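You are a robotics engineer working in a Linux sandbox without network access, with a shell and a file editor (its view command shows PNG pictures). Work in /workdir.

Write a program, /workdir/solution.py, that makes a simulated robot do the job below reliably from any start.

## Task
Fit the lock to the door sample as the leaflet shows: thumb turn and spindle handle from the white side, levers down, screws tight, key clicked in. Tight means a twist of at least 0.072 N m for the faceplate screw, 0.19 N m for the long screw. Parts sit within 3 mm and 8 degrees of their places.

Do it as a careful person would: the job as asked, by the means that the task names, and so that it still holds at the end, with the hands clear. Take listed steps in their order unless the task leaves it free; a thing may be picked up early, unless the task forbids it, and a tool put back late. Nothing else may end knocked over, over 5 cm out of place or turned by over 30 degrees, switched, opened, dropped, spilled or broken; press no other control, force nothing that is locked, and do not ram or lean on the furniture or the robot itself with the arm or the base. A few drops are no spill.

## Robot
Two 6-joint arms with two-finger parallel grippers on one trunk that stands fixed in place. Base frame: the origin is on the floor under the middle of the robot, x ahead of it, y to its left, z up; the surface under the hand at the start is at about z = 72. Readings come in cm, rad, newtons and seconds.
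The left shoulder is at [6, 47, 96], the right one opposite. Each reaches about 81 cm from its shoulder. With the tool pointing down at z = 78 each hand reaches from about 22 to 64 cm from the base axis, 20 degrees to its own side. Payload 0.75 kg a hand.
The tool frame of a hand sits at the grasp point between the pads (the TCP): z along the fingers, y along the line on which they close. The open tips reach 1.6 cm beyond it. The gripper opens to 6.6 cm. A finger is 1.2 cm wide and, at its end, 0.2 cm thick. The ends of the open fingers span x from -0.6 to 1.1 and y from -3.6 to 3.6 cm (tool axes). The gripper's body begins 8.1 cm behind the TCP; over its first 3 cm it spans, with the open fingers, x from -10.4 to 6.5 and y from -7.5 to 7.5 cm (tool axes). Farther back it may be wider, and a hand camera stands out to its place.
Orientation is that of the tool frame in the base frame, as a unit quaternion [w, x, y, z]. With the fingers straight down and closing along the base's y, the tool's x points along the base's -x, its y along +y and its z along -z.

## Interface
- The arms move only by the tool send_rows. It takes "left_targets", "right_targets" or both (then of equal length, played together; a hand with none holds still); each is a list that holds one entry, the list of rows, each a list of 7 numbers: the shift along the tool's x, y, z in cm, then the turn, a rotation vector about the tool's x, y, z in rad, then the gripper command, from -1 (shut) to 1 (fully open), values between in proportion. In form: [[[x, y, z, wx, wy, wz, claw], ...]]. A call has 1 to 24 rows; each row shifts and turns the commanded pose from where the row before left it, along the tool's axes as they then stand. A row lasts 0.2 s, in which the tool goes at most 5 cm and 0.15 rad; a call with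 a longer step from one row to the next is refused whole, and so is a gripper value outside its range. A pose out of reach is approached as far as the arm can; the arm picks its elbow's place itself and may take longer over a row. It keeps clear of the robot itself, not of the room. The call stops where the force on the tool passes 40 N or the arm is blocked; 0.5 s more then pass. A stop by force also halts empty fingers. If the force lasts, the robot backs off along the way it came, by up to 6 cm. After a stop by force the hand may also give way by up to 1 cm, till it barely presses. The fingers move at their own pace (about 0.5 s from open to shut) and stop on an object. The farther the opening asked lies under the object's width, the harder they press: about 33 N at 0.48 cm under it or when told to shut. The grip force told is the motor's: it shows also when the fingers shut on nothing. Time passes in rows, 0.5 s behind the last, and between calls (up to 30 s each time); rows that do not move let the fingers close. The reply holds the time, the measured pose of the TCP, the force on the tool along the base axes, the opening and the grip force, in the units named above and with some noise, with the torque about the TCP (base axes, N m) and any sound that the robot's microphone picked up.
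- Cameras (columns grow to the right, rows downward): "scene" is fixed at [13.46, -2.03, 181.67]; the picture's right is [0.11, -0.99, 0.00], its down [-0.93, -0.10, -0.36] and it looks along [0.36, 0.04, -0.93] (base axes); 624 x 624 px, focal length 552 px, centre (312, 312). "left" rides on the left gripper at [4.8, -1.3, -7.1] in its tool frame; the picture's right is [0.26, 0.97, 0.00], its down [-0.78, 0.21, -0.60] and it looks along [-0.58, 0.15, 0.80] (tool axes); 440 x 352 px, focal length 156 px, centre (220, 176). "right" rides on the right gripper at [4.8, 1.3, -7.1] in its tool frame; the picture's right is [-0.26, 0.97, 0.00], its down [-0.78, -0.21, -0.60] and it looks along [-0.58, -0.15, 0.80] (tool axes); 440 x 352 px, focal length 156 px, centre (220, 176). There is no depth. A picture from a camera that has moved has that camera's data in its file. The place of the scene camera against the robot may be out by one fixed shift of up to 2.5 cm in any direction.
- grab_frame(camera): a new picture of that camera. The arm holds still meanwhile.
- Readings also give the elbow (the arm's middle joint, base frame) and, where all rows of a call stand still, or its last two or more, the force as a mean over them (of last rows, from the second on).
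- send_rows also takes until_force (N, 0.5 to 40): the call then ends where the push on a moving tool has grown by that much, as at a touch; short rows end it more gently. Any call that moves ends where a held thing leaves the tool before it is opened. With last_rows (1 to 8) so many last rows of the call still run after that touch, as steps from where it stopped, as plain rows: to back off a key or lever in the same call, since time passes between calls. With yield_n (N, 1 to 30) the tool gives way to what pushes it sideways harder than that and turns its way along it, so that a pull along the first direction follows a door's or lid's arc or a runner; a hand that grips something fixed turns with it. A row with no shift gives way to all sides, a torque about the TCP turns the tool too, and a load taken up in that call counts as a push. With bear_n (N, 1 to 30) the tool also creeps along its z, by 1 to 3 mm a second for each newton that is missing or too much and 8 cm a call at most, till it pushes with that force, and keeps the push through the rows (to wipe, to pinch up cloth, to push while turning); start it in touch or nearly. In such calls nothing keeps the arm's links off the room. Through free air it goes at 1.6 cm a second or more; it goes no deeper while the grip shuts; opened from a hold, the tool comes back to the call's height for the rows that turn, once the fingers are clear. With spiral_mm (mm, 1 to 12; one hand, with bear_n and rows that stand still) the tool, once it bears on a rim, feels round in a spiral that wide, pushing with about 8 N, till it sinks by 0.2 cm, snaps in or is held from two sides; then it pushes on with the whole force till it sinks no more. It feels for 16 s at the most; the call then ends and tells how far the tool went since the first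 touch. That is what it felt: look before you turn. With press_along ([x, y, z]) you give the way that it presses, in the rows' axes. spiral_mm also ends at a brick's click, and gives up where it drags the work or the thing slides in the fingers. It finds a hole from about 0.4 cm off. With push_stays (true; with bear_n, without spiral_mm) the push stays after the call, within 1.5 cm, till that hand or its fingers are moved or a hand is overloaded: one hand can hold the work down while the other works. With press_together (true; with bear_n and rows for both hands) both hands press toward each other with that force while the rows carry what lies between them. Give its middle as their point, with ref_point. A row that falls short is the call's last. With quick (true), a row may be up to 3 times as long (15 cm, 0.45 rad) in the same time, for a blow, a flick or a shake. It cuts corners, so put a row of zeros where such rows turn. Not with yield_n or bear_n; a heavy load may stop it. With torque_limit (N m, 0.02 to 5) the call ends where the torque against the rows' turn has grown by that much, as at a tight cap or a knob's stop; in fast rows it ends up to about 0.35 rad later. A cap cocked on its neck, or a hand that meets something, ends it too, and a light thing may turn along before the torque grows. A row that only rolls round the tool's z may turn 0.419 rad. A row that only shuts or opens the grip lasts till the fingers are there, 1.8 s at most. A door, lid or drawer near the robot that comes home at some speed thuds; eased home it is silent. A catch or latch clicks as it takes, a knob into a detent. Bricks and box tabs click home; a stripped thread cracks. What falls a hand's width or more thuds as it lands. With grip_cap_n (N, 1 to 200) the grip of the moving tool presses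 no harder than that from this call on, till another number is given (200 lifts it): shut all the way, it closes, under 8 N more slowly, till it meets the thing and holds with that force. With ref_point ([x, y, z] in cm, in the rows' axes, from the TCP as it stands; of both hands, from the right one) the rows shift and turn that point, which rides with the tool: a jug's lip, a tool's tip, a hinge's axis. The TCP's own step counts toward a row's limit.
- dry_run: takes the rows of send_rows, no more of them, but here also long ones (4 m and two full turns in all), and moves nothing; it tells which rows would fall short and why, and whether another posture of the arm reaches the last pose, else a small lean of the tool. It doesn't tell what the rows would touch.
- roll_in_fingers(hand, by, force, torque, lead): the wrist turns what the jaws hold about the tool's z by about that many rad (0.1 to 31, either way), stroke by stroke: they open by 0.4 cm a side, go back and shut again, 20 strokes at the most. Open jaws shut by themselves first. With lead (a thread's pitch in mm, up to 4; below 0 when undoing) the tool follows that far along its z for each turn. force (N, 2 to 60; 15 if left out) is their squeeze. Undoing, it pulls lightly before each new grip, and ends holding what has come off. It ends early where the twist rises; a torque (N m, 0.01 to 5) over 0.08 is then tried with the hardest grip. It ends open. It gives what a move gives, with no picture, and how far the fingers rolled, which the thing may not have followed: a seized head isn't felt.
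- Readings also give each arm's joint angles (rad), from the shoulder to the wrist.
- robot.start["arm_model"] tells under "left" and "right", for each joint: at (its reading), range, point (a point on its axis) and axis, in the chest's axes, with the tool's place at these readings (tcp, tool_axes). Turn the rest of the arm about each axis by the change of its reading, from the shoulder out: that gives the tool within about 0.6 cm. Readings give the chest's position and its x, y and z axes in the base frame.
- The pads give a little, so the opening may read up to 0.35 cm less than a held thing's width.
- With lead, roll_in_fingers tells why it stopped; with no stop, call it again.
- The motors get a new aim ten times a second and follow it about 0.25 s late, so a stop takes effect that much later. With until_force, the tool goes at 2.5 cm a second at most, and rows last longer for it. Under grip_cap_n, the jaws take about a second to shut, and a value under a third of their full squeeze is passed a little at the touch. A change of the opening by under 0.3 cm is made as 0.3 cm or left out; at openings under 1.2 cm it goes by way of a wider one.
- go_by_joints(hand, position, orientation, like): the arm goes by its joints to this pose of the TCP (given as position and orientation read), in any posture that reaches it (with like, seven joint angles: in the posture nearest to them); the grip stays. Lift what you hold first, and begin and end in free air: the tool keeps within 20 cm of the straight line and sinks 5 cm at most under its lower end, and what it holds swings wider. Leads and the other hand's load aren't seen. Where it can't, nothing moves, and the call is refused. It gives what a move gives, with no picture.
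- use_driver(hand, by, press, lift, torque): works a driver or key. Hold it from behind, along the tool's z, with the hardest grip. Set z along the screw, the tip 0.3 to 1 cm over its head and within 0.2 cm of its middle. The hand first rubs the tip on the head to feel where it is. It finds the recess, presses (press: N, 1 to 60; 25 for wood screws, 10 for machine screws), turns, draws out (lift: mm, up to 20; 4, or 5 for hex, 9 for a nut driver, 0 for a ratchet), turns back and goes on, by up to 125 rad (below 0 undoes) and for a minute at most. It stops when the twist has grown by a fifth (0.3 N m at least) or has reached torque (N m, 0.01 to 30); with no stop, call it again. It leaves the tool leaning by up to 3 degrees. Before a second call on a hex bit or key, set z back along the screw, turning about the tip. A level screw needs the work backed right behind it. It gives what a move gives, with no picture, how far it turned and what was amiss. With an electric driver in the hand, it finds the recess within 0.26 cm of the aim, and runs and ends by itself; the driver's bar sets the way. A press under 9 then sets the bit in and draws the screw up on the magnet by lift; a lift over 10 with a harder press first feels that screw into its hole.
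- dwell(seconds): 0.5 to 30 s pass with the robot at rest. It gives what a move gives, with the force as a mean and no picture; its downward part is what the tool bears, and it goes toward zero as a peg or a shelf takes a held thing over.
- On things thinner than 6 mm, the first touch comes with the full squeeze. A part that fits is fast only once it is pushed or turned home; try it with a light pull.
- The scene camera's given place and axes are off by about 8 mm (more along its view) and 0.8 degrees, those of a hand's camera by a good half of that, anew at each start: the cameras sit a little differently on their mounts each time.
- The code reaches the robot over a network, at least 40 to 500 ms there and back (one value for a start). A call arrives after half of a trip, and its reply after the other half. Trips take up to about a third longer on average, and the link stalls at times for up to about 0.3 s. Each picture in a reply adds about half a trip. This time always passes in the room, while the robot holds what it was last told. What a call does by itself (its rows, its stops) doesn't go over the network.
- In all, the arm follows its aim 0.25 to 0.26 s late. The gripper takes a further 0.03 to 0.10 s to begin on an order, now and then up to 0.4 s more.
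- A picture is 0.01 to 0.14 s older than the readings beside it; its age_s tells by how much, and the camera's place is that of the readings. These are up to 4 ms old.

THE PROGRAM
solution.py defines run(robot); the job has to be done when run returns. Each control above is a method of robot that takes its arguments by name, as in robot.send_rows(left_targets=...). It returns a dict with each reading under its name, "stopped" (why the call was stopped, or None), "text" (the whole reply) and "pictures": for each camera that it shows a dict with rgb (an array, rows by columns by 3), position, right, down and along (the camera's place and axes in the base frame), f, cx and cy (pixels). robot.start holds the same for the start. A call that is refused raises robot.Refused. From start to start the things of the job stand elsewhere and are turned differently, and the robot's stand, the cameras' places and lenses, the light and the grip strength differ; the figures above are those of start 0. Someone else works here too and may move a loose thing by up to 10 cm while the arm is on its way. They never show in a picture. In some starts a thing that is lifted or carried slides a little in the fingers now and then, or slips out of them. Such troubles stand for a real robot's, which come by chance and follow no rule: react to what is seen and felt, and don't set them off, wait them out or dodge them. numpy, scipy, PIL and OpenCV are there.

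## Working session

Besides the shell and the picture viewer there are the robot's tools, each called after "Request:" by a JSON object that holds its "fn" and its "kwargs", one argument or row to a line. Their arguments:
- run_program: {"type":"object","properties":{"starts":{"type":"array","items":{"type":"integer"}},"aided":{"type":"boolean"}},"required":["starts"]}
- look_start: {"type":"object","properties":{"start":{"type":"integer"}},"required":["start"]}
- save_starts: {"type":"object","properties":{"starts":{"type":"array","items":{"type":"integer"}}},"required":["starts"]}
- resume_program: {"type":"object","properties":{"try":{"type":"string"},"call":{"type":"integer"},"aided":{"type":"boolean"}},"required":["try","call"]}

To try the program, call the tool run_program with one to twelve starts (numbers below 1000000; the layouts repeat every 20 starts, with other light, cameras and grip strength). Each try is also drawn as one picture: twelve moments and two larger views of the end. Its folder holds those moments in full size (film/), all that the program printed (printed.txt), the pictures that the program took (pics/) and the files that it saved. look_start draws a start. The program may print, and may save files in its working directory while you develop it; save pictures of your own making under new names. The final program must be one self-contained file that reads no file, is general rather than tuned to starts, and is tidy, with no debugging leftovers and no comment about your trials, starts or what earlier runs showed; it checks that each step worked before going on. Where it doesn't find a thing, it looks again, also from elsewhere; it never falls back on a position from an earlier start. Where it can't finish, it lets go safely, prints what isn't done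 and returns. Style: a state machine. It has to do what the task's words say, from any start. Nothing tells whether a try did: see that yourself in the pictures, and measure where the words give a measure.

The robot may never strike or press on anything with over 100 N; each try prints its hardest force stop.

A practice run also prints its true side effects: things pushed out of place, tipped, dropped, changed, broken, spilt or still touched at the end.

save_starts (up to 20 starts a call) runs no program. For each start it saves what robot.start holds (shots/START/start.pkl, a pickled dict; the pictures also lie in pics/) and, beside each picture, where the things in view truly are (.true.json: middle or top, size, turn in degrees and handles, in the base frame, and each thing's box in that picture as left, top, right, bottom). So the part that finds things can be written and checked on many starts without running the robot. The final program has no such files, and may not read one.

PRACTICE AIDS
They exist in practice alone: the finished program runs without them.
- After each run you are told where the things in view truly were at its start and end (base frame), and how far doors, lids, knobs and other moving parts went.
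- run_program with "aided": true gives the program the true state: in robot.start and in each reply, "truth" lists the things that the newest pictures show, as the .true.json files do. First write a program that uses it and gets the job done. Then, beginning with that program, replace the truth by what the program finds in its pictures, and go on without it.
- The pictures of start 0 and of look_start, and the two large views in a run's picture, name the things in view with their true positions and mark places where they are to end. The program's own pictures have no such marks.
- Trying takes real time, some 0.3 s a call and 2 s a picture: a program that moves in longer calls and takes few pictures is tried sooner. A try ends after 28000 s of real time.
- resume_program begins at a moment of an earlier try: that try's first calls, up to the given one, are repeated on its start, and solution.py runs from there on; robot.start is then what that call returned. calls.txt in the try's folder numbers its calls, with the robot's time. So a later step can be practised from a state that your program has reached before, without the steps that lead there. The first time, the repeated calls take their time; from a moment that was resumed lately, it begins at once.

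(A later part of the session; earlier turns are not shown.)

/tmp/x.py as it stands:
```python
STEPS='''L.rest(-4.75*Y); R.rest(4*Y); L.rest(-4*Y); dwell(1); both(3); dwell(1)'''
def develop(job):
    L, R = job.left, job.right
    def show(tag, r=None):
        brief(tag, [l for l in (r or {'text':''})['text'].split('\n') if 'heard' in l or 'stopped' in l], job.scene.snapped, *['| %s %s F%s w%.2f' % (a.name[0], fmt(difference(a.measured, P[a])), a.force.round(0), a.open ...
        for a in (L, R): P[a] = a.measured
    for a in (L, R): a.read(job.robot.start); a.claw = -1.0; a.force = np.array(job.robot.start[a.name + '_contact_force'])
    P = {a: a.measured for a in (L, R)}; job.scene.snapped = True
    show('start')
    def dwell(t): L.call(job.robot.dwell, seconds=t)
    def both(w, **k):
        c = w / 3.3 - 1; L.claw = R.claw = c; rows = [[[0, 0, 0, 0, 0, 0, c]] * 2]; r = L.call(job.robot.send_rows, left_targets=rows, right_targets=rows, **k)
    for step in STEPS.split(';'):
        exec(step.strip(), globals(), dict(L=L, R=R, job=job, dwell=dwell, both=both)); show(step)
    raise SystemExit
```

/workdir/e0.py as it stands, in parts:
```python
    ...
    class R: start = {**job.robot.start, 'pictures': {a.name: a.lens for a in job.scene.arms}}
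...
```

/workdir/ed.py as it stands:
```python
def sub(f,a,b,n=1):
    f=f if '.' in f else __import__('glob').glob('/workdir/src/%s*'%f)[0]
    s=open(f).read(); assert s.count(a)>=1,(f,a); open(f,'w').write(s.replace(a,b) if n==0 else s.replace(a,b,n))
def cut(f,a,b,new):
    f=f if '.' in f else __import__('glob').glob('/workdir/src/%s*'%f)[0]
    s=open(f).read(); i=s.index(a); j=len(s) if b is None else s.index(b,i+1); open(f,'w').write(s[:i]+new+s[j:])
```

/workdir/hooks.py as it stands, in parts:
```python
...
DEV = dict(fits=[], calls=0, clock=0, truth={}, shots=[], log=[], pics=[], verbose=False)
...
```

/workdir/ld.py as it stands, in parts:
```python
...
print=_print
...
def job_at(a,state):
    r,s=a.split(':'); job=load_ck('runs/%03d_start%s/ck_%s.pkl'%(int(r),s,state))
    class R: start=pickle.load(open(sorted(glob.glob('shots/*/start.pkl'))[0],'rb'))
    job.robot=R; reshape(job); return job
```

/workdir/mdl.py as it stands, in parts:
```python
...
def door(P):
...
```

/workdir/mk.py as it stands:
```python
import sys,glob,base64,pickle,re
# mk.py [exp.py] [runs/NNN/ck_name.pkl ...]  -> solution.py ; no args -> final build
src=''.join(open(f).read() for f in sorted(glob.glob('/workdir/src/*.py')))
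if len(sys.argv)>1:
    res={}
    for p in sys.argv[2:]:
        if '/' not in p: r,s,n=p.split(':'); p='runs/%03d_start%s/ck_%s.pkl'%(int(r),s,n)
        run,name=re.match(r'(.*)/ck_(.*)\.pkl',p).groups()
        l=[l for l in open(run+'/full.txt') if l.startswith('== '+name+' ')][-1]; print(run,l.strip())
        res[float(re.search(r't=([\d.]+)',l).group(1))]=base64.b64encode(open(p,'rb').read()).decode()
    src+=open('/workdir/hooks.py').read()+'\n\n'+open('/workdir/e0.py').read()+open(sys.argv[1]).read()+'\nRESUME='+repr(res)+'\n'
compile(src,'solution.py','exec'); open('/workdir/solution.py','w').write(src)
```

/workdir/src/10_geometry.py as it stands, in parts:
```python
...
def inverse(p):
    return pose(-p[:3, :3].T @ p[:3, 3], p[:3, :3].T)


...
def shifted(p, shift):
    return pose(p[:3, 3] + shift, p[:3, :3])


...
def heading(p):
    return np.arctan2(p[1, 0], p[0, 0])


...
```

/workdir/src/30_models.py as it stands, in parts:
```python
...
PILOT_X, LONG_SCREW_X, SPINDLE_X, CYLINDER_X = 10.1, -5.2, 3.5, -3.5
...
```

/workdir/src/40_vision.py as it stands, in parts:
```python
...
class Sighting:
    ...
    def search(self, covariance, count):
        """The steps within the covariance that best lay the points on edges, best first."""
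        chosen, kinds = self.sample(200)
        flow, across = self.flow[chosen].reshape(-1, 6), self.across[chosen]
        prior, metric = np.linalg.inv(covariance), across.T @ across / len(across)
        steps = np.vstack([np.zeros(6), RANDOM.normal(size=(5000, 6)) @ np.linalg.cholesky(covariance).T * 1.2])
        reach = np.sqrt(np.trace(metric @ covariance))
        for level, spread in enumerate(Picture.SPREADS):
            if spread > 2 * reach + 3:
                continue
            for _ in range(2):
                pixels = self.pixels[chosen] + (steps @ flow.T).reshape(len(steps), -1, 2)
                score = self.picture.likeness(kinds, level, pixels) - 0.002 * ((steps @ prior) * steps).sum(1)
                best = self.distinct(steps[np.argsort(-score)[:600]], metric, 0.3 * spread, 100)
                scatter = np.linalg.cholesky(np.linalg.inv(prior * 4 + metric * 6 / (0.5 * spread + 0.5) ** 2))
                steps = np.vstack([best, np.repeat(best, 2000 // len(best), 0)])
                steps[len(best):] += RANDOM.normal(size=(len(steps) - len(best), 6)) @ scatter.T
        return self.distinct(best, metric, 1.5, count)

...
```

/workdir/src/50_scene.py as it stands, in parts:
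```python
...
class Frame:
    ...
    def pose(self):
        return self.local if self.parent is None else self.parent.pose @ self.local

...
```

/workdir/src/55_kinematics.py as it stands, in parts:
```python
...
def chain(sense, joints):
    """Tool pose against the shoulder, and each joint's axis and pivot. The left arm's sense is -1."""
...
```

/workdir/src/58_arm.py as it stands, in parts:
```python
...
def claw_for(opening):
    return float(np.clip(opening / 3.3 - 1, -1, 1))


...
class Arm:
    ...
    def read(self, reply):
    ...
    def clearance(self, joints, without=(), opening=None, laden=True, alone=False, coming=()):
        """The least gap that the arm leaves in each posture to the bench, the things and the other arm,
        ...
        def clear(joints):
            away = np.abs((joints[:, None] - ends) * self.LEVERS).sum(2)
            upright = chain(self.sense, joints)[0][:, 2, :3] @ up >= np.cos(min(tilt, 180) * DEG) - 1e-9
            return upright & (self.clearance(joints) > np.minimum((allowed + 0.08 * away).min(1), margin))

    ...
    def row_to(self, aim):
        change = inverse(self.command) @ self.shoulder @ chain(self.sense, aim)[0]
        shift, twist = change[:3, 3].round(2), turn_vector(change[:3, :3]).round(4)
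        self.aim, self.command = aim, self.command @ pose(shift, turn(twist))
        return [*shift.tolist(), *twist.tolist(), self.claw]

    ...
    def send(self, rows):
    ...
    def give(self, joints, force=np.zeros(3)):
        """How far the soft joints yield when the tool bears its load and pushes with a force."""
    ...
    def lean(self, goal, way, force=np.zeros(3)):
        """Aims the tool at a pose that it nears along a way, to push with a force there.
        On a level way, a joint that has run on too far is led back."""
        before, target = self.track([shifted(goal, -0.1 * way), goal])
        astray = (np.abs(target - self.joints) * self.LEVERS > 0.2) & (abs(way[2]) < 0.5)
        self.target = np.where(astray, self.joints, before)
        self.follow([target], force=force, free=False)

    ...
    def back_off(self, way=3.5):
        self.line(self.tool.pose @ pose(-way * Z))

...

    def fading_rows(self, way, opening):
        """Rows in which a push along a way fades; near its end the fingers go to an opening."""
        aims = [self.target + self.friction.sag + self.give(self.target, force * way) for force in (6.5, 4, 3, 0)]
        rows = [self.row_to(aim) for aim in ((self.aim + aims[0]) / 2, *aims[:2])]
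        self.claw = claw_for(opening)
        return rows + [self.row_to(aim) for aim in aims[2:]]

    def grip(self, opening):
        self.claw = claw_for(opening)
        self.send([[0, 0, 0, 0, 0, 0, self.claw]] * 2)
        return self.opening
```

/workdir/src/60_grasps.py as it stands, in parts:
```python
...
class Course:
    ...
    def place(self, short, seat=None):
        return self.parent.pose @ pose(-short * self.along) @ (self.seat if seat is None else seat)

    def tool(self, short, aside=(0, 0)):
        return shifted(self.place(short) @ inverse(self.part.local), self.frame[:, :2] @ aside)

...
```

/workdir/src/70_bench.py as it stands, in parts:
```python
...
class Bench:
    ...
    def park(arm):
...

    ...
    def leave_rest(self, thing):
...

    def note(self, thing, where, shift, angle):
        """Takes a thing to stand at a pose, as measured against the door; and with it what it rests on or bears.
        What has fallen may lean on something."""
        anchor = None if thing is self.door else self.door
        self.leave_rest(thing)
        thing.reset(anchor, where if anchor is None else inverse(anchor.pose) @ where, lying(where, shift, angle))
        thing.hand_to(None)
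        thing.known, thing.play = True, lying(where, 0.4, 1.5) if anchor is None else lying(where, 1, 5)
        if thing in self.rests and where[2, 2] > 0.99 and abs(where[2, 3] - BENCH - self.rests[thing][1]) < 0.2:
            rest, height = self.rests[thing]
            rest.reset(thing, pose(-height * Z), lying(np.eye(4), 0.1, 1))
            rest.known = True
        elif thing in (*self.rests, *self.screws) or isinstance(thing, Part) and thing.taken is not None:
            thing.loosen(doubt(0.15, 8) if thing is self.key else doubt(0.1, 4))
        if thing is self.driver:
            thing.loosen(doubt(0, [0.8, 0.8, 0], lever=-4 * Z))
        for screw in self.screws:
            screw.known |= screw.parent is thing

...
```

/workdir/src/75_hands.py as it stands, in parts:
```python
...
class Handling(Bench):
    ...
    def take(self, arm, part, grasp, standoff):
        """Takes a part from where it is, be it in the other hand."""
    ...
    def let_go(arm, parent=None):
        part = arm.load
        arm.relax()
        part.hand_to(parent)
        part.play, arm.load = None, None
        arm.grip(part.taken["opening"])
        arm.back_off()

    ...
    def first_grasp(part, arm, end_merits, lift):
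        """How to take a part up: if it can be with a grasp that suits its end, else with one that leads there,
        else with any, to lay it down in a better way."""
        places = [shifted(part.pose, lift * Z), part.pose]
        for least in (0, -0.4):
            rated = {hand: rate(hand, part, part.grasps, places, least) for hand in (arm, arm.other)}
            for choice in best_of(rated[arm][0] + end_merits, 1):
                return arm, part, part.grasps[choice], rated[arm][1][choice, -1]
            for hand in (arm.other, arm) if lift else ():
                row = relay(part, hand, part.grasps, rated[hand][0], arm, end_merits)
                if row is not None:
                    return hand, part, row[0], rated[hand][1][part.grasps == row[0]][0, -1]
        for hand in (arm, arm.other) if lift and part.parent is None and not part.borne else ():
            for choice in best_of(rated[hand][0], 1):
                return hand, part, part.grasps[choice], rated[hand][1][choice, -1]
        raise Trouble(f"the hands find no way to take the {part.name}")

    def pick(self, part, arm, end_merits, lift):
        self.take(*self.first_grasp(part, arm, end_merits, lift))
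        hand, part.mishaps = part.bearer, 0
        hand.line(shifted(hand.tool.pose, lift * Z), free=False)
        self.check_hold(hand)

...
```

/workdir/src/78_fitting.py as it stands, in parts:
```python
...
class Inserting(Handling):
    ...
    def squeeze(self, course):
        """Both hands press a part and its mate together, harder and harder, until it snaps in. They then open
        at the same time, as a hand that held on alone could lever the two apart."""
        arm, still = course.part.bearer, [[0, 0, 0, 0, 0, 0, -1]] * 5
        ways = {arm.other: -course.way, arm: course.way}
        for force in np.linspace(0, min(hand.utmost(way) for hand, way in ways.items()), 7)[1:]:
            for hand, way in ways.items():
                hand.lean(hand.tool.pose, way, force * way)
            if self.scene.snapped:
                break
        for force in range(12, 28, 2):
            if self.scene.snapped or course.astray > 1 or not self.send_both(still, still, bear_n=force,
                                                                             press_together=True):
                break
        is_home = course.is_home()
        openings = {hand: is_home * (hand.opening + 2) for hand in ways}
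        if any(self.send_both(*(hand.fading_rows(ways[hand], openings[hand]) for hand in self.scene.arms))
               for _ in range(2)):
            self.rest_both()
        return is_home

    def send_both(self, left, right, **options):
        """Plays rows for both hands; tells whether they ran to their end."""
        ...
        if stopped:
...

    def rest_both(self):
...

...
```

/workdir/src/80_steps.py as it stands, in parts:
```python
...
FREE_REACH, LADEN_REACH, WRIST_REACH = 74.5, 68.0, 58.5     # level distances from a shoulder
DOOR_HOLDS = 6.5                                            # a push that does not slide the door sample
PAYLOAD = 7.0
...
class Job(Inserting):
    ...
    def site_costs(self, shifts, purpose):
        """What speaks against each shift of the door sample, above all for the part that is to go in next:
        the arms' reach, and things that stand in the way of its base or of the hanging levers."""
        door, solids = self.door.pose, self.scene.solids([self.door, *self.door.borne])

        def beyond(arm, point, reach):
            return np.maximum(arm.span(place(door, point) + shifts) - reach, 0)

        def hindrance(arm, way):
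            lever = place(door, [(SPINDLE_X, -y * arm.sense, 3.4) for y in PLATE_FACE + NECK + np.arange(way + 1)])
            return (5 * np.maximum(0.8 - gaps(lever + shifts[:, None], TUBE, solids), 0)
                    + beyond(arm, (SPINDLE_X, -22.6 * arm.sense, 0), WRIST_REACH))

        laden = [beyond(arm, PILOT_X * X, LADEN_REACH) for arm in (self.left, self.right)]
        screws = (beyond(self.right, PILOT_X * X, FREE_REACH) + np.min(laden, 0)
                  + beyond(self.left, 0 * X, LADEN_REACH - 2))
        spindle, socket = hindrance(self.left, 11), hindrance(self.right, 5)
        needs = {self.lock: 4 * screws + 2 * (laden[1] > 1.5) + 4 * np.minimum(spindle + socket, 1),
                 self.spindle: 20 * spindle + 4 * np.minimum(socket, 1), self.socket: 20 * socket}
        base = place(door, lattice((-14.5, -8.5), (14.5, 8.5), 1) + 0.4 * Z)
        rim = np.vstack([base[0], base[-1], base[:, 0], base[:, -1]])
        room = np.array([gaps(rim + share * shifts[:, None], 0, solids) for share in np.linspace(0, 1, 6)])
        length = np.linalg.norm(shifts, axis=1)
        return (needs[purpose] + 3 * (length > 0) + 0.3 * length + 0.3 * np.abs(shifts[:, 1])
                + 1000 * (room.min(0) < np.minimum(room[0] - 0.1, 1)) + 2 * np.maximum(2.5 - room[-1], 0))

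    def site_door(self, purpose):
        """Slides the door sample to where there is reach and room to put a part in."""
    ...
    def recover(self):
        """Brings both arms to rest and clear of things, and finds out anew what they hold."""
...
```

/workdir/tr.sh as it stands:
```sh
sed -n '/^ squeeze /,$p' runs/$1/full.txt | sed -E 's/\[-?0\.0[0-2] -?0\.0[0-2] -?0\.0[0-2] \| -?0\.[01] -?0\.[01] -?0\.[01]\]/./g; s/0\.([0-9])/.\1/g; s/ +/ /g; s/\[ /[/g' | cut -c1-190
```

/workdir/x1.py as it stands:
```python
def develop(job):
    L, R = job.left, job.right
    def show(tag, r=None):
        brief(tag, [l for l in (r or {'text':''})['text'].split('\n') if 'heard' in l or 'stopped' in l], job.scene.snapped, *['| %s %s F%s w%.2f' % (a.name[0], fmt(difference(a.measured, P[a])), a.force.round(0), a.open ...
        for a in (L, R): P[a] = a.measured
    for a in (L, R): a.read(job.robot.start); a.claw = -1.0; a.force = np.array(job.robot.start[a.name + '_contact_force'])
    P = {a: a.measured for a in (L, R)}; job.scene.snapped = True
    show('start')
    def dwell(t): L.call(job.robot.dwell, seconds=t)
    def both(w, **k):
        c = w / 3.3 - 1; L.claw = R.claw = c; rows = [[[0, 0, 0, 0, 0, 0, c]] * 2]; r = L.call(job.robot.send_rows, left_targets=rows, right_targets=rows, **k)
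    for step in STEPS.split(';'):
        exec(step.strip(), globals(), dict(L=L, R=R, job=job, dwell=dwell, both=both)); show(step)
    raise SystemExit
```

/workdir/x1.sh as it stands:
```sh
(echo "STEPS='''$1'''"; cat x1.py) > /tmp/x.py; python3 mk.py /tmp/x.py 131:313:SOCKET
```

```bash
cd /workdir && python3 - <<'EOF'
from ed import *
sub('78_fit','''        if any(self.send_both(*(hand.fading_rows(ways[hand], openings[hand]) for hand in self.scene.arms))
               for _ in range(2)):
            self.rest_both()
''','''        for _ in range(2):
            if self.send_both(*(hand.fading_rows(ways[hand], openings[hand]) for hand in self.scene.arms)):
                break
        self.rest_both()
''')
sub('78_fit','''            if self.scene.snapped or course.astray > 1 or not self.send_both(still, still, bear_n=force,
                                                                             press_together=True):
                break
''','''            is_over = self.scene.snapped or course.astray > 1
            if is_over or not self.send_both(still, still, bear_n=force, press_together=True):
                break
''')
sub('75_hands','''        arm.grip(part.taken["opening"])
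        arm.back_off()''','''        arm.grip(max(part.taken["opening"], arm.opening))
        arm.back_off()''')
sub('70_bench','''elif thing in (*self.rests, *self.screws) or isinstance(thing, Part) and thing.taken is not None:''','''elif thing in (*self.rests, *self.screws) or thing in (self.spindle, self.socket) and thing.taken is not None:''')
EOF
cat ld.py; ls runs/*/ck_DOOR_IN_REACH.pkl | awk -F'[/_]' '{s=$3; sub("start","",s); a[s%20]=$2":"s} END{for(i=0;i<20;i++) printf "%s ", a[i]}'; echo; ls runs/*/ck_ROOM_FOR_SOCKET.pkl | awk -F'[/_]' '{s=$3; sub("start","",s); a[s%20]=$2":"s} END{for(i=0;i<20;i++) printf "%s ", a[i]}'; cat t_k4.py
```

```text
import glob,sys
exec(''.join(open(f).read() for f in sorted(glob.glob('/workdir/src/*.py')))+open('/workdir/hooks.py').read(),globals())
print=_print
def load_ck(p): return unpickle(open(p,'rb').read())['job']
def desc(tool):
    a = tool[:3, 2]; return '%.0f/%.0f%s' % (np.degrees(np.arctan2(a[1], a[0])), np.degrees(np.arcsin(-a[2])), 'u' if tool[2, 0] > 0 else 'd')
_e0=open('/workdir/e0.py').read(); exec(_e0[_e0.index('def reshape'):_e0.index('def logged')],globals())
def job_at(a,state):
    r,s=a.split(':'); job=load_ck('runs/%03d_start%s/ck_%s.pkl'%(int(r),s,state))
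    class R: start=pickle.load(open(sorted(glob.glob('shots/*/start.pkl'))[0],'rb'))
    job.robot=R; reshape(job); return job
099:140 099:261 094:142 109:143 131:304 109:145 131:306 099:207 099:228 109:149 109:150 131:311 131:312 131:313 099:214 131:315 099:236 131:317 093:138 109:159 
099:140 099:261 094:142 093:123 131:304 092:125 131:306 099:207 099:228 093:129 093:130 131:311 131:312 131:313 099:214 131:315 099:236 131:317 093:138 109:159 exec(open('ld.py').read())
def fam(g):
    P=g['pose']; w=g['width']; n={2.55:0,5.4:1}.get(round(float(w),2),2)
    sk=np.degrees(np.arccos(min(1,abs(P[n,1])))); pt=np.array({0:(0,-1.8,0),1:(0,-.15,0)}.get(n,(0,0,0)))
    return 'w%.1f s%.0f d%.2f'%(w,sk,(inverse(P)@np.r_[pt,1])[2] if n<2 else 0)
def one(a):
    job=job_at(a,'KEY'); key=job.key; arm=job.right
    course=Course(key,job.cylinder,[pose(-3*Y)],Y,2.6*Y,2.6,snaps=True)
    end=course.rate(arm,key.grasps)[0]
    places=[shifted(key.pose,3*Z),key.pose]; out=['%s key %s %.0f door %s'%(a,key.pose[:3,3],np.degrees(heading(key.pose)),job.door.pose[:2,3])]
    for hand in (arm,arm.other):
        m,j=rate(hand,key,key.grasps,places); F={}
        for i in np.flatnonzero(np.isfinite(m)): F.setdefault(fam(key.grasps[i]),[]).append(i)
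        out.append('  '+hand.name+' '+'; '.join('%s n%d %.1f'%(f,len(v),m[v].max()) for f,v in F.items()))
    for k in range(2):
        h,_,g,_=job.first_grasp(key,arm,end,3); out.append('   -> %s %s %s'%(h.name,fam(g),desc(key.pose@g['pose'])))
    return '\n'.join(out)
if __name__=='__main__':
    from multiprocessing import Pool
    with Pool(2) as p:
        for o in p.map(one,sys.argv[1:]): print(o)
```

```bash
cd /workdir && cat > t_s5.py <<'EOF'
exec(open('ld.py').read())
def one(a):
    out=a
    try: job=job_at(a,'DOOR_IN_REACH')
    except Exception as e: return a+' '+repr(e)
    job.door_place=None; out+=' door %s %.0f'%(job.door.pose[:2,3].round(1),np.degrees(heading(job.door.pose))); L=[]
    def sh(s): job.door.local=shifted(job.door.local,s); L.append(s[:2])
    job.shift_door=sh
    for p in (job.lock,job.spindle,job.socket):
        if p is job.spindle:
            for t in (job.lock,job.cylinder): job.leave_rest(t); t.known=False
        if p is job.socket: job.spindle.known=False
        L.clear(); job.site_door(p); out+=' | %s %s'%(p.name[:3],[list(map(int,l)) for l in L])
    return out+' -> %s'%job.door.pose[:2,3].round(1)
if __name__=='__main__':
    from multiprocessing import Pool
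    with Pool(2) as p:
        for o in p.map(one,'099:140 099:261 094:142 109:143 131:304 109:145 131:306 099:207 099:228 109:149 109:150 131:311 131:312 131:313 099:214 131:315 099:236 131:317 093:138 109:159'.split()): print(o)
EOF
python3 t_s5.py; python3 - <<'EOF'
from ed import *
sub('80_st','''        needs = {self.lock''','''        lever = np.maximum(place(door, SPINDLE_X * X)[0] + shifts[:, 0] - PUSH_REACH, 0)
        needs = {self.lock''')
sub('80_st','''return (needs[purpose] + 3 *''','''return (needs[purpose] + lever + 3 *''')
sub('80_st','''DOOR_HOLDS = 6.5 ''','''PUSH_REACH = 49.0                                           # farther ahead, the waists push sideways too feebly
DOOR_HOLDS = 6.5 ''')
sub('80_st','''        lever = np.maximum(place(door, SP''','''        too_far = np.maximum(place(door, SP''')
sub('80_st','''+ lever + 3 *''','''+ too_far + 3 *''')
EOF
echo; python3 t_s5.py
```

```text
099:140 door [51.8  0. ] -0 | loc [[-13, 0]] | spi [] | soc [] -> [38.8  0. ]
099:261 door [51.7 -4.6] 0 | loc [[-14, 0]] | spi [] | soc [] -> [37.7 -4.6]
094:142 door [56.8  5.3] 0 | loc [[-8, 0]] | spi [[3, 0]] | soc [] -> [51.8  5.3]
109:143 door [57.1 -0.2] -0 | loc [[-12, 0]] | spi [[7, 0]] | soc [] -> [52.1 -0.2]
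131:304 door [57. -5.] 0 | loc [[-9, 1]] | spi [[5, 0]] | soc [] -> [53. -4.]
109:145 door [57.  5.] 0 | loc [[-14, -1]] | spi [] | soc [] -> [43.  4.]
131:306 door [52.6 10.8] 1 | loc [[-10, 0]] | spi [] | soc [] -> [42.6 10.8]
099:207 door [57.  -4.7] 0 | loc [[-13, -2]] | spi [] | soc [] -> [44.  -6.7]
099:228 door [57.3 -4.8] 0 | loc [[-9, 1]] | spi [] | soc [] -> [48.3 -3.8]
109:149 door [51.7  0.1] 0 | loc [[-11, 0]] | spi [] | soc [] -> [40.7  0.1]
109:150 door [57.   4.7] -0 | loc [[-8, 0]] | spi [] | soc [] -> [49.   4.7]
131:311 door [52.3  0.1] -0 | loc [[-4, -4]] | spi [] | soc [] -> [48.3 -3.9]
131:312 door [51.8 -0.4] -0 | loc [[-6, -1]] | spi [] | soc [] -> [45.8 -1.4]
131:313 door [57.4 -5. ] 0 | loc [[-15, 0]] | spi [] | soc [] -> [42.4 -5. ]
099:214 door [57.2  5. ] 0 | loc [[-14, 2]] | spi [] | soc [] -> [43.2  7. ]
131:315 door [52.5  5.1] -0 | loc [[-11, 0]] | spi [] | soc [] -> [41.5  5.1]
099:236 door [62.3  5.1] 0 | loc [[-14, 0]] | spi [[9, -1]] | soc [[-5, 1]] -> [52.3  5.1]
131:317 door [56.7  0.5] 1 | loc [[-11, -2]] | spi [] | soc [] -> [45.7 -1.5]
093:138 door [57.4 -4.2] 1 | loc [[-10, 0]] | spi [[-5, 0]] | soc [] -> [42.4 -4.2]
109:159 door [57.9  5.5] 0 | loc [[-10, 0]] | spi [] | soc [] -> [47.9  5.5]

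099:140 door [51.8  0. ] -0 | loc [[-13, 0]] | spi [] | soc [] -> [38.8  0. ]
099:261 door [51.7 -4.6] 0 | loc [[-14, 0]] | spi [] | soc [] -> [37.7 -4.6]
094:142 door [56.8  5.3] 0 | loc [[-13, -2]] | spi [[8, 0]] | soc [[-7, 0]] -> [44.8  3.3]
109:143 door [57.1 -0.2] -0 | loc [[-12, 0]] | spi [[7, 0]] | soc [[-7, 0]] -> [45.1 -0.2]
131:304 door [57. -5.] 0 | loc [[-12, 0]] | spi [[8, 1]] | soc [[-8, 0]] -> [45. -4.]
109:145 door [57.  5.] 0 | loc [[-14, -1]] | spi [] | soc [] -> [43.  4.]
131:306 door [52.6 10.8] 1 | loc [[-10, 0]] | spi [] | soc [] -> [42.6 10.8]
099:207 door [57.  -4.7] 0 | loc [[-13, -2]] | spi [] | soc [] -> [44.  -6.7]
099:228 door [57.3 -4.8] 0 | loc [[-12, 0]] | spi [] | soc [] -> [45.3 -4.8]
109:149 door [51.7  0.1] 0 | loc [[-11, 0]] | spi [] | soc [] -> [40.7  0.1]
109:150 door [57.   4.7] -0 | loc [[-15, 0]] | spi [] | soc [] -> [42.   4.7]
131:311 door [52.3  0.1] -0 | loc [[-7, -6]] | spi [] | soc [] -> [45.3 -5.9]
131:312 door [51.8 -0.4] -0 | loc [[-6, -1]] | spi [] | soc [] -> [45.8 -1.4]
131:313 door [57.4 -5. ] 0 | loc [[-15, 0]] | spi [] | soc [] -> [42.4 -5. ]
099:214 door [57.2  5. ] 0 | loc [[-14, 2]] | spi [] | soc [] -> [43.2  7. ]
131:315 door [52.5  5.1] -0 | loc [[-11, 0]] | spi [] | soc [] -> [41.5  5.1]
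099:236 door [62.3  5.1] 0 | loc [[-15, 0]] | spi [[10, -1]] | soc [[-10, 0]] -> [47.3  4.1]
131:317 door [56.7  0.5] 1 | loc [[-11, -2]] | spi [] | soc [] -> [45.7 -1.5]
093:138 door [57.4 -4.2] 1 | loc [[-12, 0]] | spi [[-3, 0]] | soc [] -> [42.4 -4.2]
109:159 door [57.9  5.5] 0 | loc [[-15, -2]] | spi [] | soc [] -> [42.9  3.5]
```

```bash
cd /workdir && python3 - <<'EOF'
from ed import *
sub('80_st','''+ too_far + 3 *''','''+ 3 *''')
sub('80_st','''self.socket: 20 * socket}''','''self.socket: 20 * socket + too_far}''')
sub('75_hands','''        self.take(*self.first_grasp(part, arm, end_merits, lift))
        hand, part.mishaps = part.bearer, 0
''','''        hand, grasp, standoff = self.first_grasp(part, arm, end_merits, lift)
        if hand.clearance(standoff) < min(hand.clearance(standoff, alone=True), 6):
            self.park(hand.other)
        self.take(hand, part, grasp, standoff)
        part.mishaps = 0
''')
sub('75_hands','return arm, part, part.grasps','return arm, part.grasps')
sub('75_hands','return hand, part, ','return hand, ',0)
EOF
python3 t_s5.py | grep "soc \[\["; sed -n '/^== SOCKET/,$p' runs/131_start306/full.txt | cut -c1-200 | head -60
```

```text
094:142 door [56.8  5.3] 0 | loc [[-8, 0]] | spi [[3, 0]] | soc [[-7, 0]] -> [44.8  5.3]
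109:143 door [57.1 -0.2] -0 | loc [[-12, 0]] | spi [[7, 0]] | soc [[-7, 0]] -> [45.1 -0.2]
131:304 door [57. -5.] 0 | loc [[-9, 1]] | spi [[5, 0]] | soc [[-8, 0]] -> [45. -4.]
099:236 door [62.3  5.1] 0 | loc [[-14, 0]] | spi [[9, -1]] | soc [[-10, 0]] -> [47.3  4.1]
== SOCKET  call 596  t=1068.3  cpu 93
 took r socket handle w1.81 24/90d q[ 0.9  0.8  1.4 -0.1  0.9  0.9]
  [610] stopped in row 7 (right hand): the held thing left the tool; the commanded pose is now the measured one
 TROUBLE c611 stopped in row 7 (right hand): the held thing left the tool; the commanded pose is now the measured one < send follow line pick fetch fit_level fit_socket
Could not snap the socket handle on: stopped in row 7 (right hand): the held thing left the tool; the commanded pose is now the measured one
 noted socket handle [36.7 -5.3 73. ] 172
  fit262 c652 r socket handle 0.56/64 [1.00 6.52 0.21 | -14.6 -2.0 0.5] chi 7.1 SHIFT(0.06)
 TROUBLE c653 something is in the left arm's way < route travel clasp take pick fetch fit_level fit_socket
Could not snap the socket handle on: something is in the left arm's way
  fit265 c665 r socket handle 0.36/89 [3.20 2.82 -0.41 | 0.9 0.2 3.5] chi 4.3 SHIFT(0.18) UNSEEN
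  fit266 c667 r socket handle 0.40/87 [3.38 2.89 -0.43 | 1.1 0.4 3.8] chi 4.4 SHIFT(0.22) UNSEEN
  fit274 c686 r door sample 0.00/0 [0.00 0.00 0.00 | 0.0 0.0 0.0] chi 0.0 UNSEEN
 noted socket handle [31.6  1.1 73. ] 171
 TROUBLE c694 something is in the left arm's way < route travel clasp take pick fetch fit_level fit_socket
Could not snap the socket handle on: something is in the left arm's way
 TROUBLE c707 something is in the left arm's way < route travel clasp take pick fetch fit_level fit_socket
Could not snap the socket handle on: something is in the left arm's way
 TROUBLE c720 something is in the left arm's way < route travel clasp take pick fetch fit_level fit_socket
Could not snap the socket handle on: something is in the left arm's way
 TROUBLE c733 something is in the left arm's way < route travel clasp take pick fetch fit_level fit_socket
Could not snap the socket handle on: something is in the left arm's way
 TROUBLE c746 something is in the left arm's way < route travel clasp take pick fetch fit_level fit_socket
Could not snap the socket handle on: something is in the left arm's way
 took l door sample w3.86 -1/70d q[ 0.9  0.5  1.5 -0.3  1.   1. ]
 hauling [7.8,0.2,0.0]~3/F25 [7.5,0.3,-0.0]~4/F22 [7.1,0.2,-0.0]~5/F22 [6.3,0.1,-0.0]~6/F22 [5.2,-0.1,-0.0]~5/F22 [4.5,-0.1,-0.0]~5/F23 [3.7,-0.2,-0.0]~5/F24 [2.9,-0.2,-0.0]~5/F25 [2.3,-0.1,-0.1]~5/F2
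 haul left -0.21
 noted door sample [51.  11.1 72. ] -1
 shifted [7.82 0.17] -> [50.78 10.93]
Not done: snap the socket handle on; click the key in; slide the door sample back; take the hands clear
== END  call 795  t=1478.9  cpu 114
cpu 114 rss 416
```

```bash
cd /workdir && python3 - <<'EOF'
from ed import *
sub('75_hands','''        if hand.clearance(standoff) < min(hand.clearance(standoff, alone=True), 6):
            self.park(hand.other)
''','''        self.park(hand.other)
''')
EOF
(cat e9.py; cat <<'EOF'
def develop(job):
    DEV['stop'] = 'KEY'; DEV['calls'] = 611
    for a in job.scene.arms: a.read(job.robot.start)
    job.right.claw = -1.0; job.socket.taken = job.socket.grasps[0].copy(); job.socket.known = False
    job.recover()
EOF
) > x2.py; python3 mk.py x2.py 131:306:SOCKET
```

```text
runs/131_start306 == SOCKET  call 596  t=1068.3  cpu 93
```

Request:
{"fn": "resume_program", "kwargs": {
  "try": "131_start306",
  "call": 611
}}

```text
start 306: the program ran to its end; ended at 1472 s after 211 calls; force stops 0; side effects: none; picture: runs/141_start306/film.png
truly, at the start (base frame, cm): mortise lock middle [58.0, 28.2, 77.5], turned -99.0 degrees; lock cylinder middle [62.0, 42.2, 74.5], turned -146.0 degrees; spindle handle middle [37.9, 49.0, 72.9], turned 7.0 degrees; socket handle middle [40.4, -8.7, 72.9], turned 0.0 degrees; door key middle [54.3, -10.3, 74.4], turned -63.0 degrees; door sample middle [52.0, 10.0, 81.2], turned -90.0 degrees; screw stand middle [45.0, -23.5, 74.2], turned -76.0 degrees; key rest middle [54.4, -10.4, 73.0], turned -63.0 degrees; electric cross screwdriver middle [55.9, -29.0, 87.9], turned -126.0 degrees; way bar (green end pushed in: it drives in; red: o middle [55.5, -28.7, 82.8],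 slid to 0.5 (shut -0.5, open 0.5); tool block middle [56.0, -29.0, 75.5], turned -126.0 degrees; lock holder middle [58.0, 28.2, 74.0], turned -99.0 degrees
truly, at the end (base frame, cm): mortise lock middle [42.4, 10.0, 87.7], turned -91.0 degrees; lock cylinder middle [38.5, 11.5, 85.4], turned -93.0 degrees; spindle handle middle [45.9, 11.9, 80.5], turned -91.0 degrees; socket handle middle [45.5, 4.2, 80.5], turned 179.0 degrees; door key middle [54.3, -10.3, 74.4], turned -63.0 degrees; faceplate screw middle [32.2, 10.2, 89.7], turned -95.0 degrees; long screw middle [37.2, 10.2, 88.0], turned 29.0 degrees; door sample middle [42.3, 10.0, 81.2], turned -91.0 degrees; lock holder middle [58.0, 28.3, 74.0], turned -99.0 degrees; key rest middle [54.4, -10.4, 73.0], turned -63.0 degrees; screw stand middle [45.1, -23.5, 74.2], turned -76.0 degrees; cylinder rest middle [62.6, 41.3, 73.0], turned -79.0 degrees; electric cross screwdriver middle [55.9, -29.3, 87.9], turned -110.0 degrees; tool block middle [56.0, -29.0, 75.5], turned -127.0 degrees; leaflet middle [81.8, 41.8, 85.3], turned -88.0 degrees
truly, parts that move: way bar (green end pushed in: it drives in; red: o slides from -5 (shut) to 5 (open) mm: 5 at the start, 5 to 5 on the way, 5 at the end
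c652 Could not snap the socket handle on: the socket handle is not where it was
c762 Could not snap the socket handle on: the socket handle has not stayed home
```

```bash
cd /workdir; sed -n '1,/^ squeeze/p' runs/141_start306/full.txt | cut -c1-170; sh tr.sh 141_start306
```

```text
 noted socket handle [36.7 -5.3 73. ] 170
  fit12 c652 r socket handle 0.26/92 [2.19 4.68 0.06 | -12.3 -2.9 18.8] chi 6.2 SHIFT(0.12) UNSEEN
 TROUBLE c652 the socket handle is not where it was < examine fetch fit_level fit_socket
Could not snap the socket handle on: the socket handle is not where it was
  fit15 c664 r socket handle 0.09/142 [0.72 0.90 0.14 | -3.0 -3.7 4.2] chi 2.8 UNSEEN
  fit16 c666 r socket handle 0.29/122 [1.24 4.84 0.00 | -3.5 1.8 4.8] chi 4.6 SHIFT(0.06) UNSEEN
  fit23 c683 r door sample 0.77/23 [0.08 -0.19 -0.00 | 0.0 -0.0 0.7] chi 0.7 SHIFT(0.69)
 noted socket handle [32.1  1.1 73. ] 170
 took l socket handle w1.81 -5/75d q[ 1.1  1.1  0.9 -0.2  1.   1.1]
 took r socket handle w1.68 102/55u q[0.8 0.6 1.  0.5 1.3 1.2]
 enter [-0.21  0.01 -0.27] [-0.    0.04  0.58] 84/37u
 slide 0.84@0(-0,0) 0.28@0(1,0)
 squeeze socket handle -90/32u 84/38u [46.43 18.23 84.47] [46.25  2.6  85.03]
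 squeeze socket handle -90/32u 84/38u [46.43 18.23 84.47] [46.25 2.6 85.03]
 ~c745 l n2 miss [.07 .05 -.27] | l . F[-6 8 7] lag1.4 w1.7 | r . F[-8 -7 2] lag1.4 w1.7
 ~c746 r n3 miss [.12 .09 -.25] | l [.03 .01 -.01 | -.0 -.0 .1] F[-5 8 6] lag1.4 w1.7 | r [.06 .02 -.04 | -.0 -.1 .1] F[-8 -11 3] lag1.9 w1.7
 ~c747 l n3 miss [.12 .1 -.25] | l . F[-6 11 4] lag2.2 w1.7 | r . F[-9 -13 3] lag1.9 w1.7
 ~c748 r n3 miss [.09 .15 -.24] | l [.01 -.02 -.01 | -.0 -.2 -.1] F[-6 12 6] lag2.2 w1.7 | r [-.02 .01 -.03 | -.2 .0 .1] F[-10 -16 4] lag2.8 w1.7
 ~c749 l n3 miss [.09 .15 -.24] | l . F[-5 14 4] lag3.1 w1.7 | r . F[-10 -16 2] lag2.8 w1.7
 ~c750 r n3 miss [.09 .17 -.2 ] | l . F[-5 13 3] lag3.1 w1.7 | r [.00 .04 -.02 | .1 -.1 -.0] F[-6 -14 3] lag3.9 w1.7
 ~c751 l n3 miss [.09 .16 -.19] | l . F[-7 17 4] lag4.1 w1.7 | r . F[-7 -14 1] lag3.9 w1.7
 [752] heard: snap
 ~c752 r n3 miss [.05 .17 -.11] | l . F[-6 17 5] lag4.1 w1.7 | r [-.05 .08 -.01 | .0 .0 -.1] F[-9 -20 2] lag5.0 w1.6
 [753] heard: pop
 ~c753 l n5 miss [.15 .2 -.23] | l [.07 .07 .00 | .0 -.2 .0] F[-1 0 -1] lag1.1 w3.6 | r [.10 -.12 -.02 | -.1 .1 .0] F[3 1 -2] lag2.0 w3.6
 ~c754 l rest n0 miss [.16 .2 -.23] | l [.05 -.07 .02 | -.0 -.3 .1] F[5 -1 -2] lag1.1 w3.6 | r . F[3 1 -3] lag2.0 w3.6
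 ~c755 r rest n0 miss [.16 .2 -.23] | l . F[4 -2 -2] lag1.1 w3.6 | r . F[1 1 -1] lag1.9 w3.6
 squeezed [.16 .2 -.23]
 seat [.16 .2 -.23] []
 ~c756 r relax n1 miss [.2 .05 -.12] | l . F[4 -1 -1] lag1.1 w3.6 | r [.04 -.00 -.00 | -.0 -.1 -.1] F[5 5 -2] lag1.9 w3.6
 ~c757 r grip n2 miss [.2 .05 -.12] | l . F[4 -1 -1] lag1.1 w3.6 | r . F[5 4 -2] lag1.9 w3.6
 ~c758 r back_off n6 miss [.2 .05 -.12] | l . F[4 -1 -1] lag1.1 w3.6 | r [-.22 -2.85 2.02 | -.3 .1 -.1] F[7 7 -4] lag2.3 w3.6
 ~c759 l withdraw.rest n0 miss [.2 .05 -.12] | l . F[2 0 -2] lag1.2 w3.6 | r . F[7 7 -5] lag2.3 w3.6
 ~c760 l withdraw.back_off n5 miss [.2 .05 -.12] | l [-.03 2.90 1.79 | .0 .0 .2] F[7 -2 -6] lag1.5 w3.6 | r . F[8 7 -3] lag2.3 w3.6
 TROUBLE c762 the socket handle has not stayed home < fit_level fit_socket
Could not snap the socket handle on: the socket handle has not stayed home
 took r socket handle w1.68 85/34u q[.7 .8 1.4 1.3 .7 1.4]
 fit68 c794 rl spindle handle .00/0 . chi .0 UNSEEN
 slide 
 squeeze socket handle -92/34u 85/33u [46.5 18.44 84.61] [46.01 2.61 84.64]
 ~c805 l n3 miss [.14 -.07 -.46] | l [.00 -.05 .01 | -.0 .2 .2] F[-2 5 1] lag1.3 w1.6 | r [.04 -.03 -.00 | -.0 -.0 -.0] F[-3 -5 3] lag1.2 w1.7
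 ~c806 r n3 miss [.09 -.11 -.31] | l [.01 -.07 .03 | .1 -.3 -.2] F[-6 5 2] lag1.2 w1.6 | r [-.03 .15 .04 | -.0 -.2 .0] F[-6 -8 1] lag1.9 w1.7
 ~c807 l n3 miss [.1 -.11 -.3 ] | l [.02 -.12 .01 | -.2 .1 .0] F[-3 8 2] lag2.1 w1.6 | r . F[-5 -9 2] lag1.9 w1.7
 ~c808 r n3 miss [.18 -.09 -.31] | l [.03 .01 -.00 | .0 -.0 .1] F[-3 10 3] lag2.2 w1.6 | r [.08 -.01 -.02 | -.0 -.3 -.1] F[-6 -14 2] lag3.0 w1.7
 ~c809 l n3 miss [.22 -.08 -.31] | l [.05 -.01 .02 | -.0 -.1 .1] F[-3 12 2] lag3.2 w1.6 | r [.03 -.00 -.00 | -.0 -.1 -.1] F[-6 -14 2] lag3.0 w1.7
 ~c810 r n3 miss [.23 -.02 -.31] | l . F[-4 13 2] lag3.3 w1.6 | r [.02 .00 -.07 | .1 -.2 .1] F[-6 -17 4] lag4.1 w1.7
 [811] heard: snap
 ~c811 l n3 miss [.24 -.02 -.3 ] | l [-.04 -.09 .02 | -.1 .2 .0] F[-5 16 4] lag4.2 w1.6 | r . F[-5 -17 2] lag4.1 w1.7
 ~c812 r n3 miss [.28 0. -.26] | l . F[-6 17 3] lag4.2 w1.6 | r [.04 .04 -.03 | .1 -.2 -.0] F[-10 -23 4] lag5.2 w1.7
 ~c813 l n5 miss [.39 -.2 -.25] | l [.11 .17 .03 | -.1 -.3 .0] F[3 -2 -2] lag1.1 w3.6 | r [.09 .02 .17 | .4 .2 -.2] F[5 5 -4] lag1.8 w3.6
 ~c814 l rest n0 miss [.35 -.12 -.26] | l [-.03 .03 -.04 | .2 .3 .0] F[0 -1 -1] lag1.3 w3.6 | r [-.03 -.02 -.07 | -.2 -.0 .1] F[6 5 -4] lag1.9 w3.6
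 ~c815 r rest n0 miss [.36 -.11 -.26] | l . F[1 0 -2] lag1.3 w3.6 | r . F[-3 -3 -1] lag2.0 w3.6
 squeezed [.36 -.11 -.26]
 seat [.36 -.11 -.26] []
 ~c816 r relax n1 miss [.31 -.12 -.09] | l . F[1 -1 -1] lag1.3 w3.6 | r . F[0 0 -2] lag2.0 w3.6
 ~c817 r grip n2 miss [.31 -.12 -.09] | l . F[1 -1 -1] lag1.3 w3.6 | r . F[1 0 -2] lag2.0 w3.6
 ~c818 r back_off n6 miss [.31 -.12 -.09] | l . F[0 -1 -2] lag1.3 w3.6 | r [-.27 -2.85 1.79 | -.2 -.1 .0] F[8 6 -5] lag2.4 w3.6
 ~c819 l withdraw.rest n0 miss [.31 -.12 -.09] | l . F[2 0 -1] lag1.2 w3.6 | r . F[8 7 -5] lag2.4 w3.6
 ~c820 l withdraw.back_off n6 miss [.31 -.12 -.09] | l [.02 2.94 1.96 | -.1 .1 -.1] F[7 -1 -5] lag1.6 w3.6 | r . F[8 6 -5] lag2.4 w3.6
 final [-.04 .01 -.14]
cpu 24 rss 354
```

```bash
cd /workdir && python3 - <<'EOF'
from ed import *
cut('58_arm','    def fading_rows','    def grip(self','''    def fading_rows(self, way, opening):
        """Rows in which a push along a way fades; while a little of it is left, the fingers go to an opening."""
        light, slack = (self.target + self.friction.sag + self.give(self.target, force * way) for force in (3.5, 0))
        rows = [self.row_to(aim) for aim in np.linspace(self.aim, light, 4)[1:]]
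        self.claw = claw_for(opening)
        return [*rows, [0, 0, 0, 0, 0, 0, self.claw], self.row_to(slack)]

''')
s=open('x1.py').read()
s=s.replace("    for step in STEPS","""    W = {L: -Y, R: Y}
    def setup(f):
        R.load = job.socket; job.socket.local = inverse(job.socket.grasps[0]['pose'])
        for a in (L, R): a.target = a.joints; a.aim = a.joints + a.friction.sag + a.give(a.joints, f * W[a]); a.command = a.shoulder @ chain(a.sense, a.aim)[0]
    def more(f):
        for a in (L, R): a.send([a.row_to(a.target + a.friction.sag + a.give(a.target, f * W[a]))])
    def fade(): job.send_both(*(a.fading_rows(W[a], a.opening + 2) for a in (L, R)))
    for step in STEPS""").replace("both=both","both=both, setup=setup, more=more, fade=fade")
open('x1.py','w').write(s)
EOF
sed -i 's/131:313:SOCKET/${2:-131:313:SOCKET}/' x1.sh; sh x1.sh "setup(8.4); fade(); job.rest_both(); dwell(1)" 131:306:SOCKET
```

```text
runs/131_start306 == SOCKET  call 596  t=1068.3  cpu 93
```

Request:
{"fn": "resume_program", "kwargs": {
  "try": "141_start306",
  "call": 752
}}

```text
start 306: the program ran to its end; ended at 1359 s after 4 calls; force stops 0; side effects: none; picture: runs/142_start306/film.png
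truly, at the start (base frame, cm): mortise lock middle [58.0, 28.2, 77.5], turned -99.0 degrees; lock cylinder middle [62.0, 42.2, 74.5], turned -146.0 degrees; spindle handle middle [37.9, 49.0, 72.9], turned 7.0 degrees; socket handle middle [40.4, -8.7, 72.9], turned 0.0 degrees; door key middle [54.3, -10.3, 74.4], turned -63.0 degrees; door sample middle [52.0, 10.0, 81.2], turned -90.0 degrees; screw stand middle [45.0, -23.5, 74.2], turned -76.0 degrees; key rest middle [54.4, -10.4, 73.0], turned -63.0 degrees; electric cross screwdriver middle [55.9, -29.0, 87.9], turned -126.0 degrees; way bar (green end pushed in: it drives in; red: o middle [55.5, -28.7, 82.8], slid to 0.5 (shut -0.5, open 0.5); tool block middle [56.0, -29.0, 75.5], turned -126.0 degrees; lock holder middle [58.0, 28.2, 74.0], turned -99.0 degrees
truly, at the end (base frame, cm): mortise lock middle [42.4, 10.0, 87.7], turned -91.0 degrees; lock cylinder middle [38.5, 11.5, 85.4], turned -93.0 degrees; spindle handle middle [45.9, 11.9, 80.5], turned -21.0 degrees; socket handle middle [45.5, 4.2, 80.5], turned -4.0 degrees; door key middle [54.3, -10.3, 74.4], turned -63.0 degrees; faceplate screw middle [32.2, 10.2, 89.7], turned -95.0 degrees; long screw middle [37.2, 10.2, 88.0], turned 29.0 degrees; door sample middle [42.3, 10.0, 81.2], turned -91.0 degrees; lock holder middle [58.0, 28.3, 74.0], turned -99.0 degrees; key rest middle [54.4, -10.4, 73.0], turned -63.0 degrees; screw stand middle [45.1, -23.5, 74.2], turned -76.0 degrees; cylinder rest middle [62.6, 41.3, 73.0], turned -79.0 degrees; electric cross screwdriver middle [55.9, -29.3, 87.9], turned -110.0 degrees; tool block middle [56.0, -29.0, 75.5], turned -127.0 degrees; leaflet middle [81.8, 41.8, 85.3], turned -88.0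 degrees
truly, parts that move: way bar (green end pushed in: it drives in; red: o slides from -5 (shut) to 5 (open) mm: 5 at the start, 5 to 5 on the way, 5 at the end
start [] True | l [0.00 0.00 0.00 | 0.0 0.0 0.0] F[-7. 16.  4.] w1.66 | r [0.00 0.00 0.00 | 0.0 0.0 0.0] F[ -8. -19.   3.] w1.64
setup(8.4) [] True | l [0.00 0.00 0.00 | 0.0 0.0 0.0] F[-7. 16.  4.] w1.66 | r [0.00 0.00 0.00 | 0.0 0.0 0.0] F[ -8. -19.   3.] w1.64
 fade() [] True | l [0.16 -0.03 0.05 | -0.0 -0.3 0.2] F[-3.  1.  2.] w3.65 | r [0.40 -0.12 0.14 | -0.0 -0.4 -0.2] F[0. 0. 1.] w3.63
 job.rest_both() [] True | l [-0.05 0.01 -0.07 | 0.2 0.2 -0.0] F[-2.  0. -1.] w3.65 | r [0.07 0.03 0.03 | -0.1 -0.0 -0.2] F[ 3.  3. -2.] w3.63
 dwell(1) [] True | l [0.00 0.00 0.00 | 0.0 0.0 0.0] F[-3.  1. -0.] w3.65 | r [0.02 0.01 0.02 | 0.1 -0.0 -0.1] F[ 3.  3. -1.] w3.63
```

```bash
cd /workdir && python3 - <<'EOF'
from ed import *
sub('78_fit','''            for hand, way in ways.items():
                hand.lean(hand.tool.pose, way, force * way)
            if self.scene.snapped:
                break
''','''            is_last = self.scene.snapped
            for hand, way in ways.items():
                hand.lean(hand.tool.pose, way, force * way)
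            if is_last:
                break
''')
sub('78_fit','''        """Both hands press a part and its mate together, harder and harder, until it snaps in. They then open
        at the same time, as a hand that held on alone could lever the two apart."""''','''        """Both hands press a part and its mate together, harder and harder, until it has snapped in. They then
        open at the same time, still pushing lightly, as a hand that held on could lever the two apart."""''')
EOF
(cat e9.py; cat <<'EOF'
def develop(job):
    job.site_door(job.socket)
EOF
) > x2.py; python3 mk.py x2.py 131:304:SOCKET 131:313:SOCKET
```

```text
runs/131_start304 == SOCKET  call 600  t=1179.8  cpu 97
runs/131_start313 == SOCKET  call 567  t=1011.4  cpu 114
```

Request:
{"fn": "resume_program", "kwargs": {
  "try": "131_start304",
  "call": 600
}}

```text
start 304: the program ran to its end; ended at 1614 s after 251 calls; force stops 0; side effects: none; picture: runs/143_start304/film.png
truly, at the start (base frame, cm): mortise lock middle [48.1, 12.3, 77.5], turned -116.0 degrees; lock cylinder middle [65.7, 34.1, 74.5], turned -122.0 degrees; spindle handle middle [50.6, 36.4, 72.9], turned 19.0 degrees; socket handle middle [49.7, -21.6, 72.9], turned 27.0 degrees; door key middle [67.1, -17.9, 74.4], turned -87.0 degrees; faceplate screw middle [44.6, -31.4, 76.8], turned -88.0 degrees; faceplate screw middle [44.7, -35.4, 76.8], turned -88.0 degrees; long screw middle [44.8, -39.4, 75.4], turned -88.0 degrees; lock holder middle [48.1, 12.3, 74.0], turned -116.0 degrees; door sample middle [57.0, -5.0, 81.2], turned -90.0 degrees; cylinder rest middle [66.7, 33.5, 73.0], turned -55.0 degrees; screw stand middle [44.7, -35.4, 74.2], turned -88.0 degrees
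truly, at the end (base frame, cm): mortise lock middle [55.1, -4.4, 87.7], turned -89.0 degrees; lock cylinder middle [51.1, -2.9, 85.4], turned -91.0 degrees; spindle handle middle [58.6, -2.4, 80.5], turned -92.0 degrees; socket handle middle [58.7, -10.1, 80.5], turned 1.0 degrees; door key middle [51.6, -7.7, 85.5], turned -164.0 degrees; faceplate screw middle [44.9, -4.6, 89.7], turned -167.0 degrees; faceplate screw middle [65.1, -4.2, 89.7], turned 128.0 degrees; long screw middle [49.9, -4.5, 88.0], turned 172.0 degrees; screw stand middle [44.7, -35.4, 74.2], turned -89.0 degrees; electric cross screwdriver middle [70.8, -31.0, 87.9], turned -96.0 degrees
truly, parts that move: way bar (green end pushed in: it drives in; red: o slides from -5 (shut) to 5 (open) mm: 5 at the start, 5 to 5 on the way, 5 at the end; electric cross screwdriver shaft turns from 0 (shut) to 360 (open) degrees: -6865 at the start, -6865 to -6865 on the way, -6865 at the end
c851 The lock is fitted.
```

Request:
{"fn": "resume_program", "kwargs": {
  "try": "131_start313",
  "call": 567
}}

```text
start 313: the program ran to its end; ended at 1363 s after 211 calls; force stops 0; side effects: none; picture: runs/144_start313/film.png
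truly, at the start (base frame, cm): mortise lock middle [55.0, 16.9, 77.5], turned -77.0 degrees; lock cylinder middle [58.9, 38.3, 74.5], turned 167.0 degrees; spindle handle middle [39.2, 31.4, 72.9], turned -8.0 degrees; socket handle middle [52.8, -22.2, 72.9], turned -16.0 degrees; door key middle [70.2, -19.8, 74.4], turned -86.0 degrees; faceplate screw middle [48.0, -34.1, 76.8], turned -104.0 degrees; faceplate screw middle [47.0, -38.0, 76.8], turned -104.0 degrees; long screw middle [46.1, -41.9, 75.4], turned -104.0 degrees; door sample middle [57.0, -5.0, 81.2], turned -90.0 degrees; screw stand middle [47.0, -38.0, 74.2], turned -104.0 degrees; electric cross screwdriver middle [64.8, -35.8, 87.9], turned -71.0 degrees; way bar (green end pushed in: it drives in; red: o middle [64.4, -36.0, 82.8], slid to 0.5 (shut -0.5, open 0.5); lock holder middle [55.0, 16.9, 74.0], turned -77.0 degrees
truly, at the end (base frame, cm): mortise lock middle [55.1, -5.0, 87.7], turned -90.0 degrees; lock cylinder middle [51.1, -3.3, 85.4], turned -92.0 degrees; spindle handle middle [58.5, -3.0, 80.5], turned -90.0 degrees; socket handle middle [58.6, -10.7, 80.5], turned 172.0 degrees; door key middle [51.6, -8.2, 85.5], turned -167.0 degrees; faceplate screw middle [45.0, -5.0, 89.7], turned -154.0 degrees; faceplate screw middle [65.2, -4.9, 89.7], turned 127.0 degrees; long screw middle [49.9, -5.0, 88.0], turned 171.0 degrees; screw stand middle [47.0, -38.0, 74.2], turned -105.0 degrees; electric cross screwdriver middle [65.0, -35.8, 87.9], turned -54.0 degrees; cylinder rest middle [58.6, 37.2, 73.0], turned -126.0 degrees
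truly, parts that move: way bar (green end pushed in: it drives in; red: o slides from -5 (shut) to 5 (open) mm: 5 at the start, 5 to 5 on the way, 5 at the end; electric cross screwdriver shaft turns from 0 (shut) to 360 (open) degrees: -6855.8 at the start, -6855.8 to -6855.8 on the way, -6855.8 at the end
c778 The lock is fitted.
```

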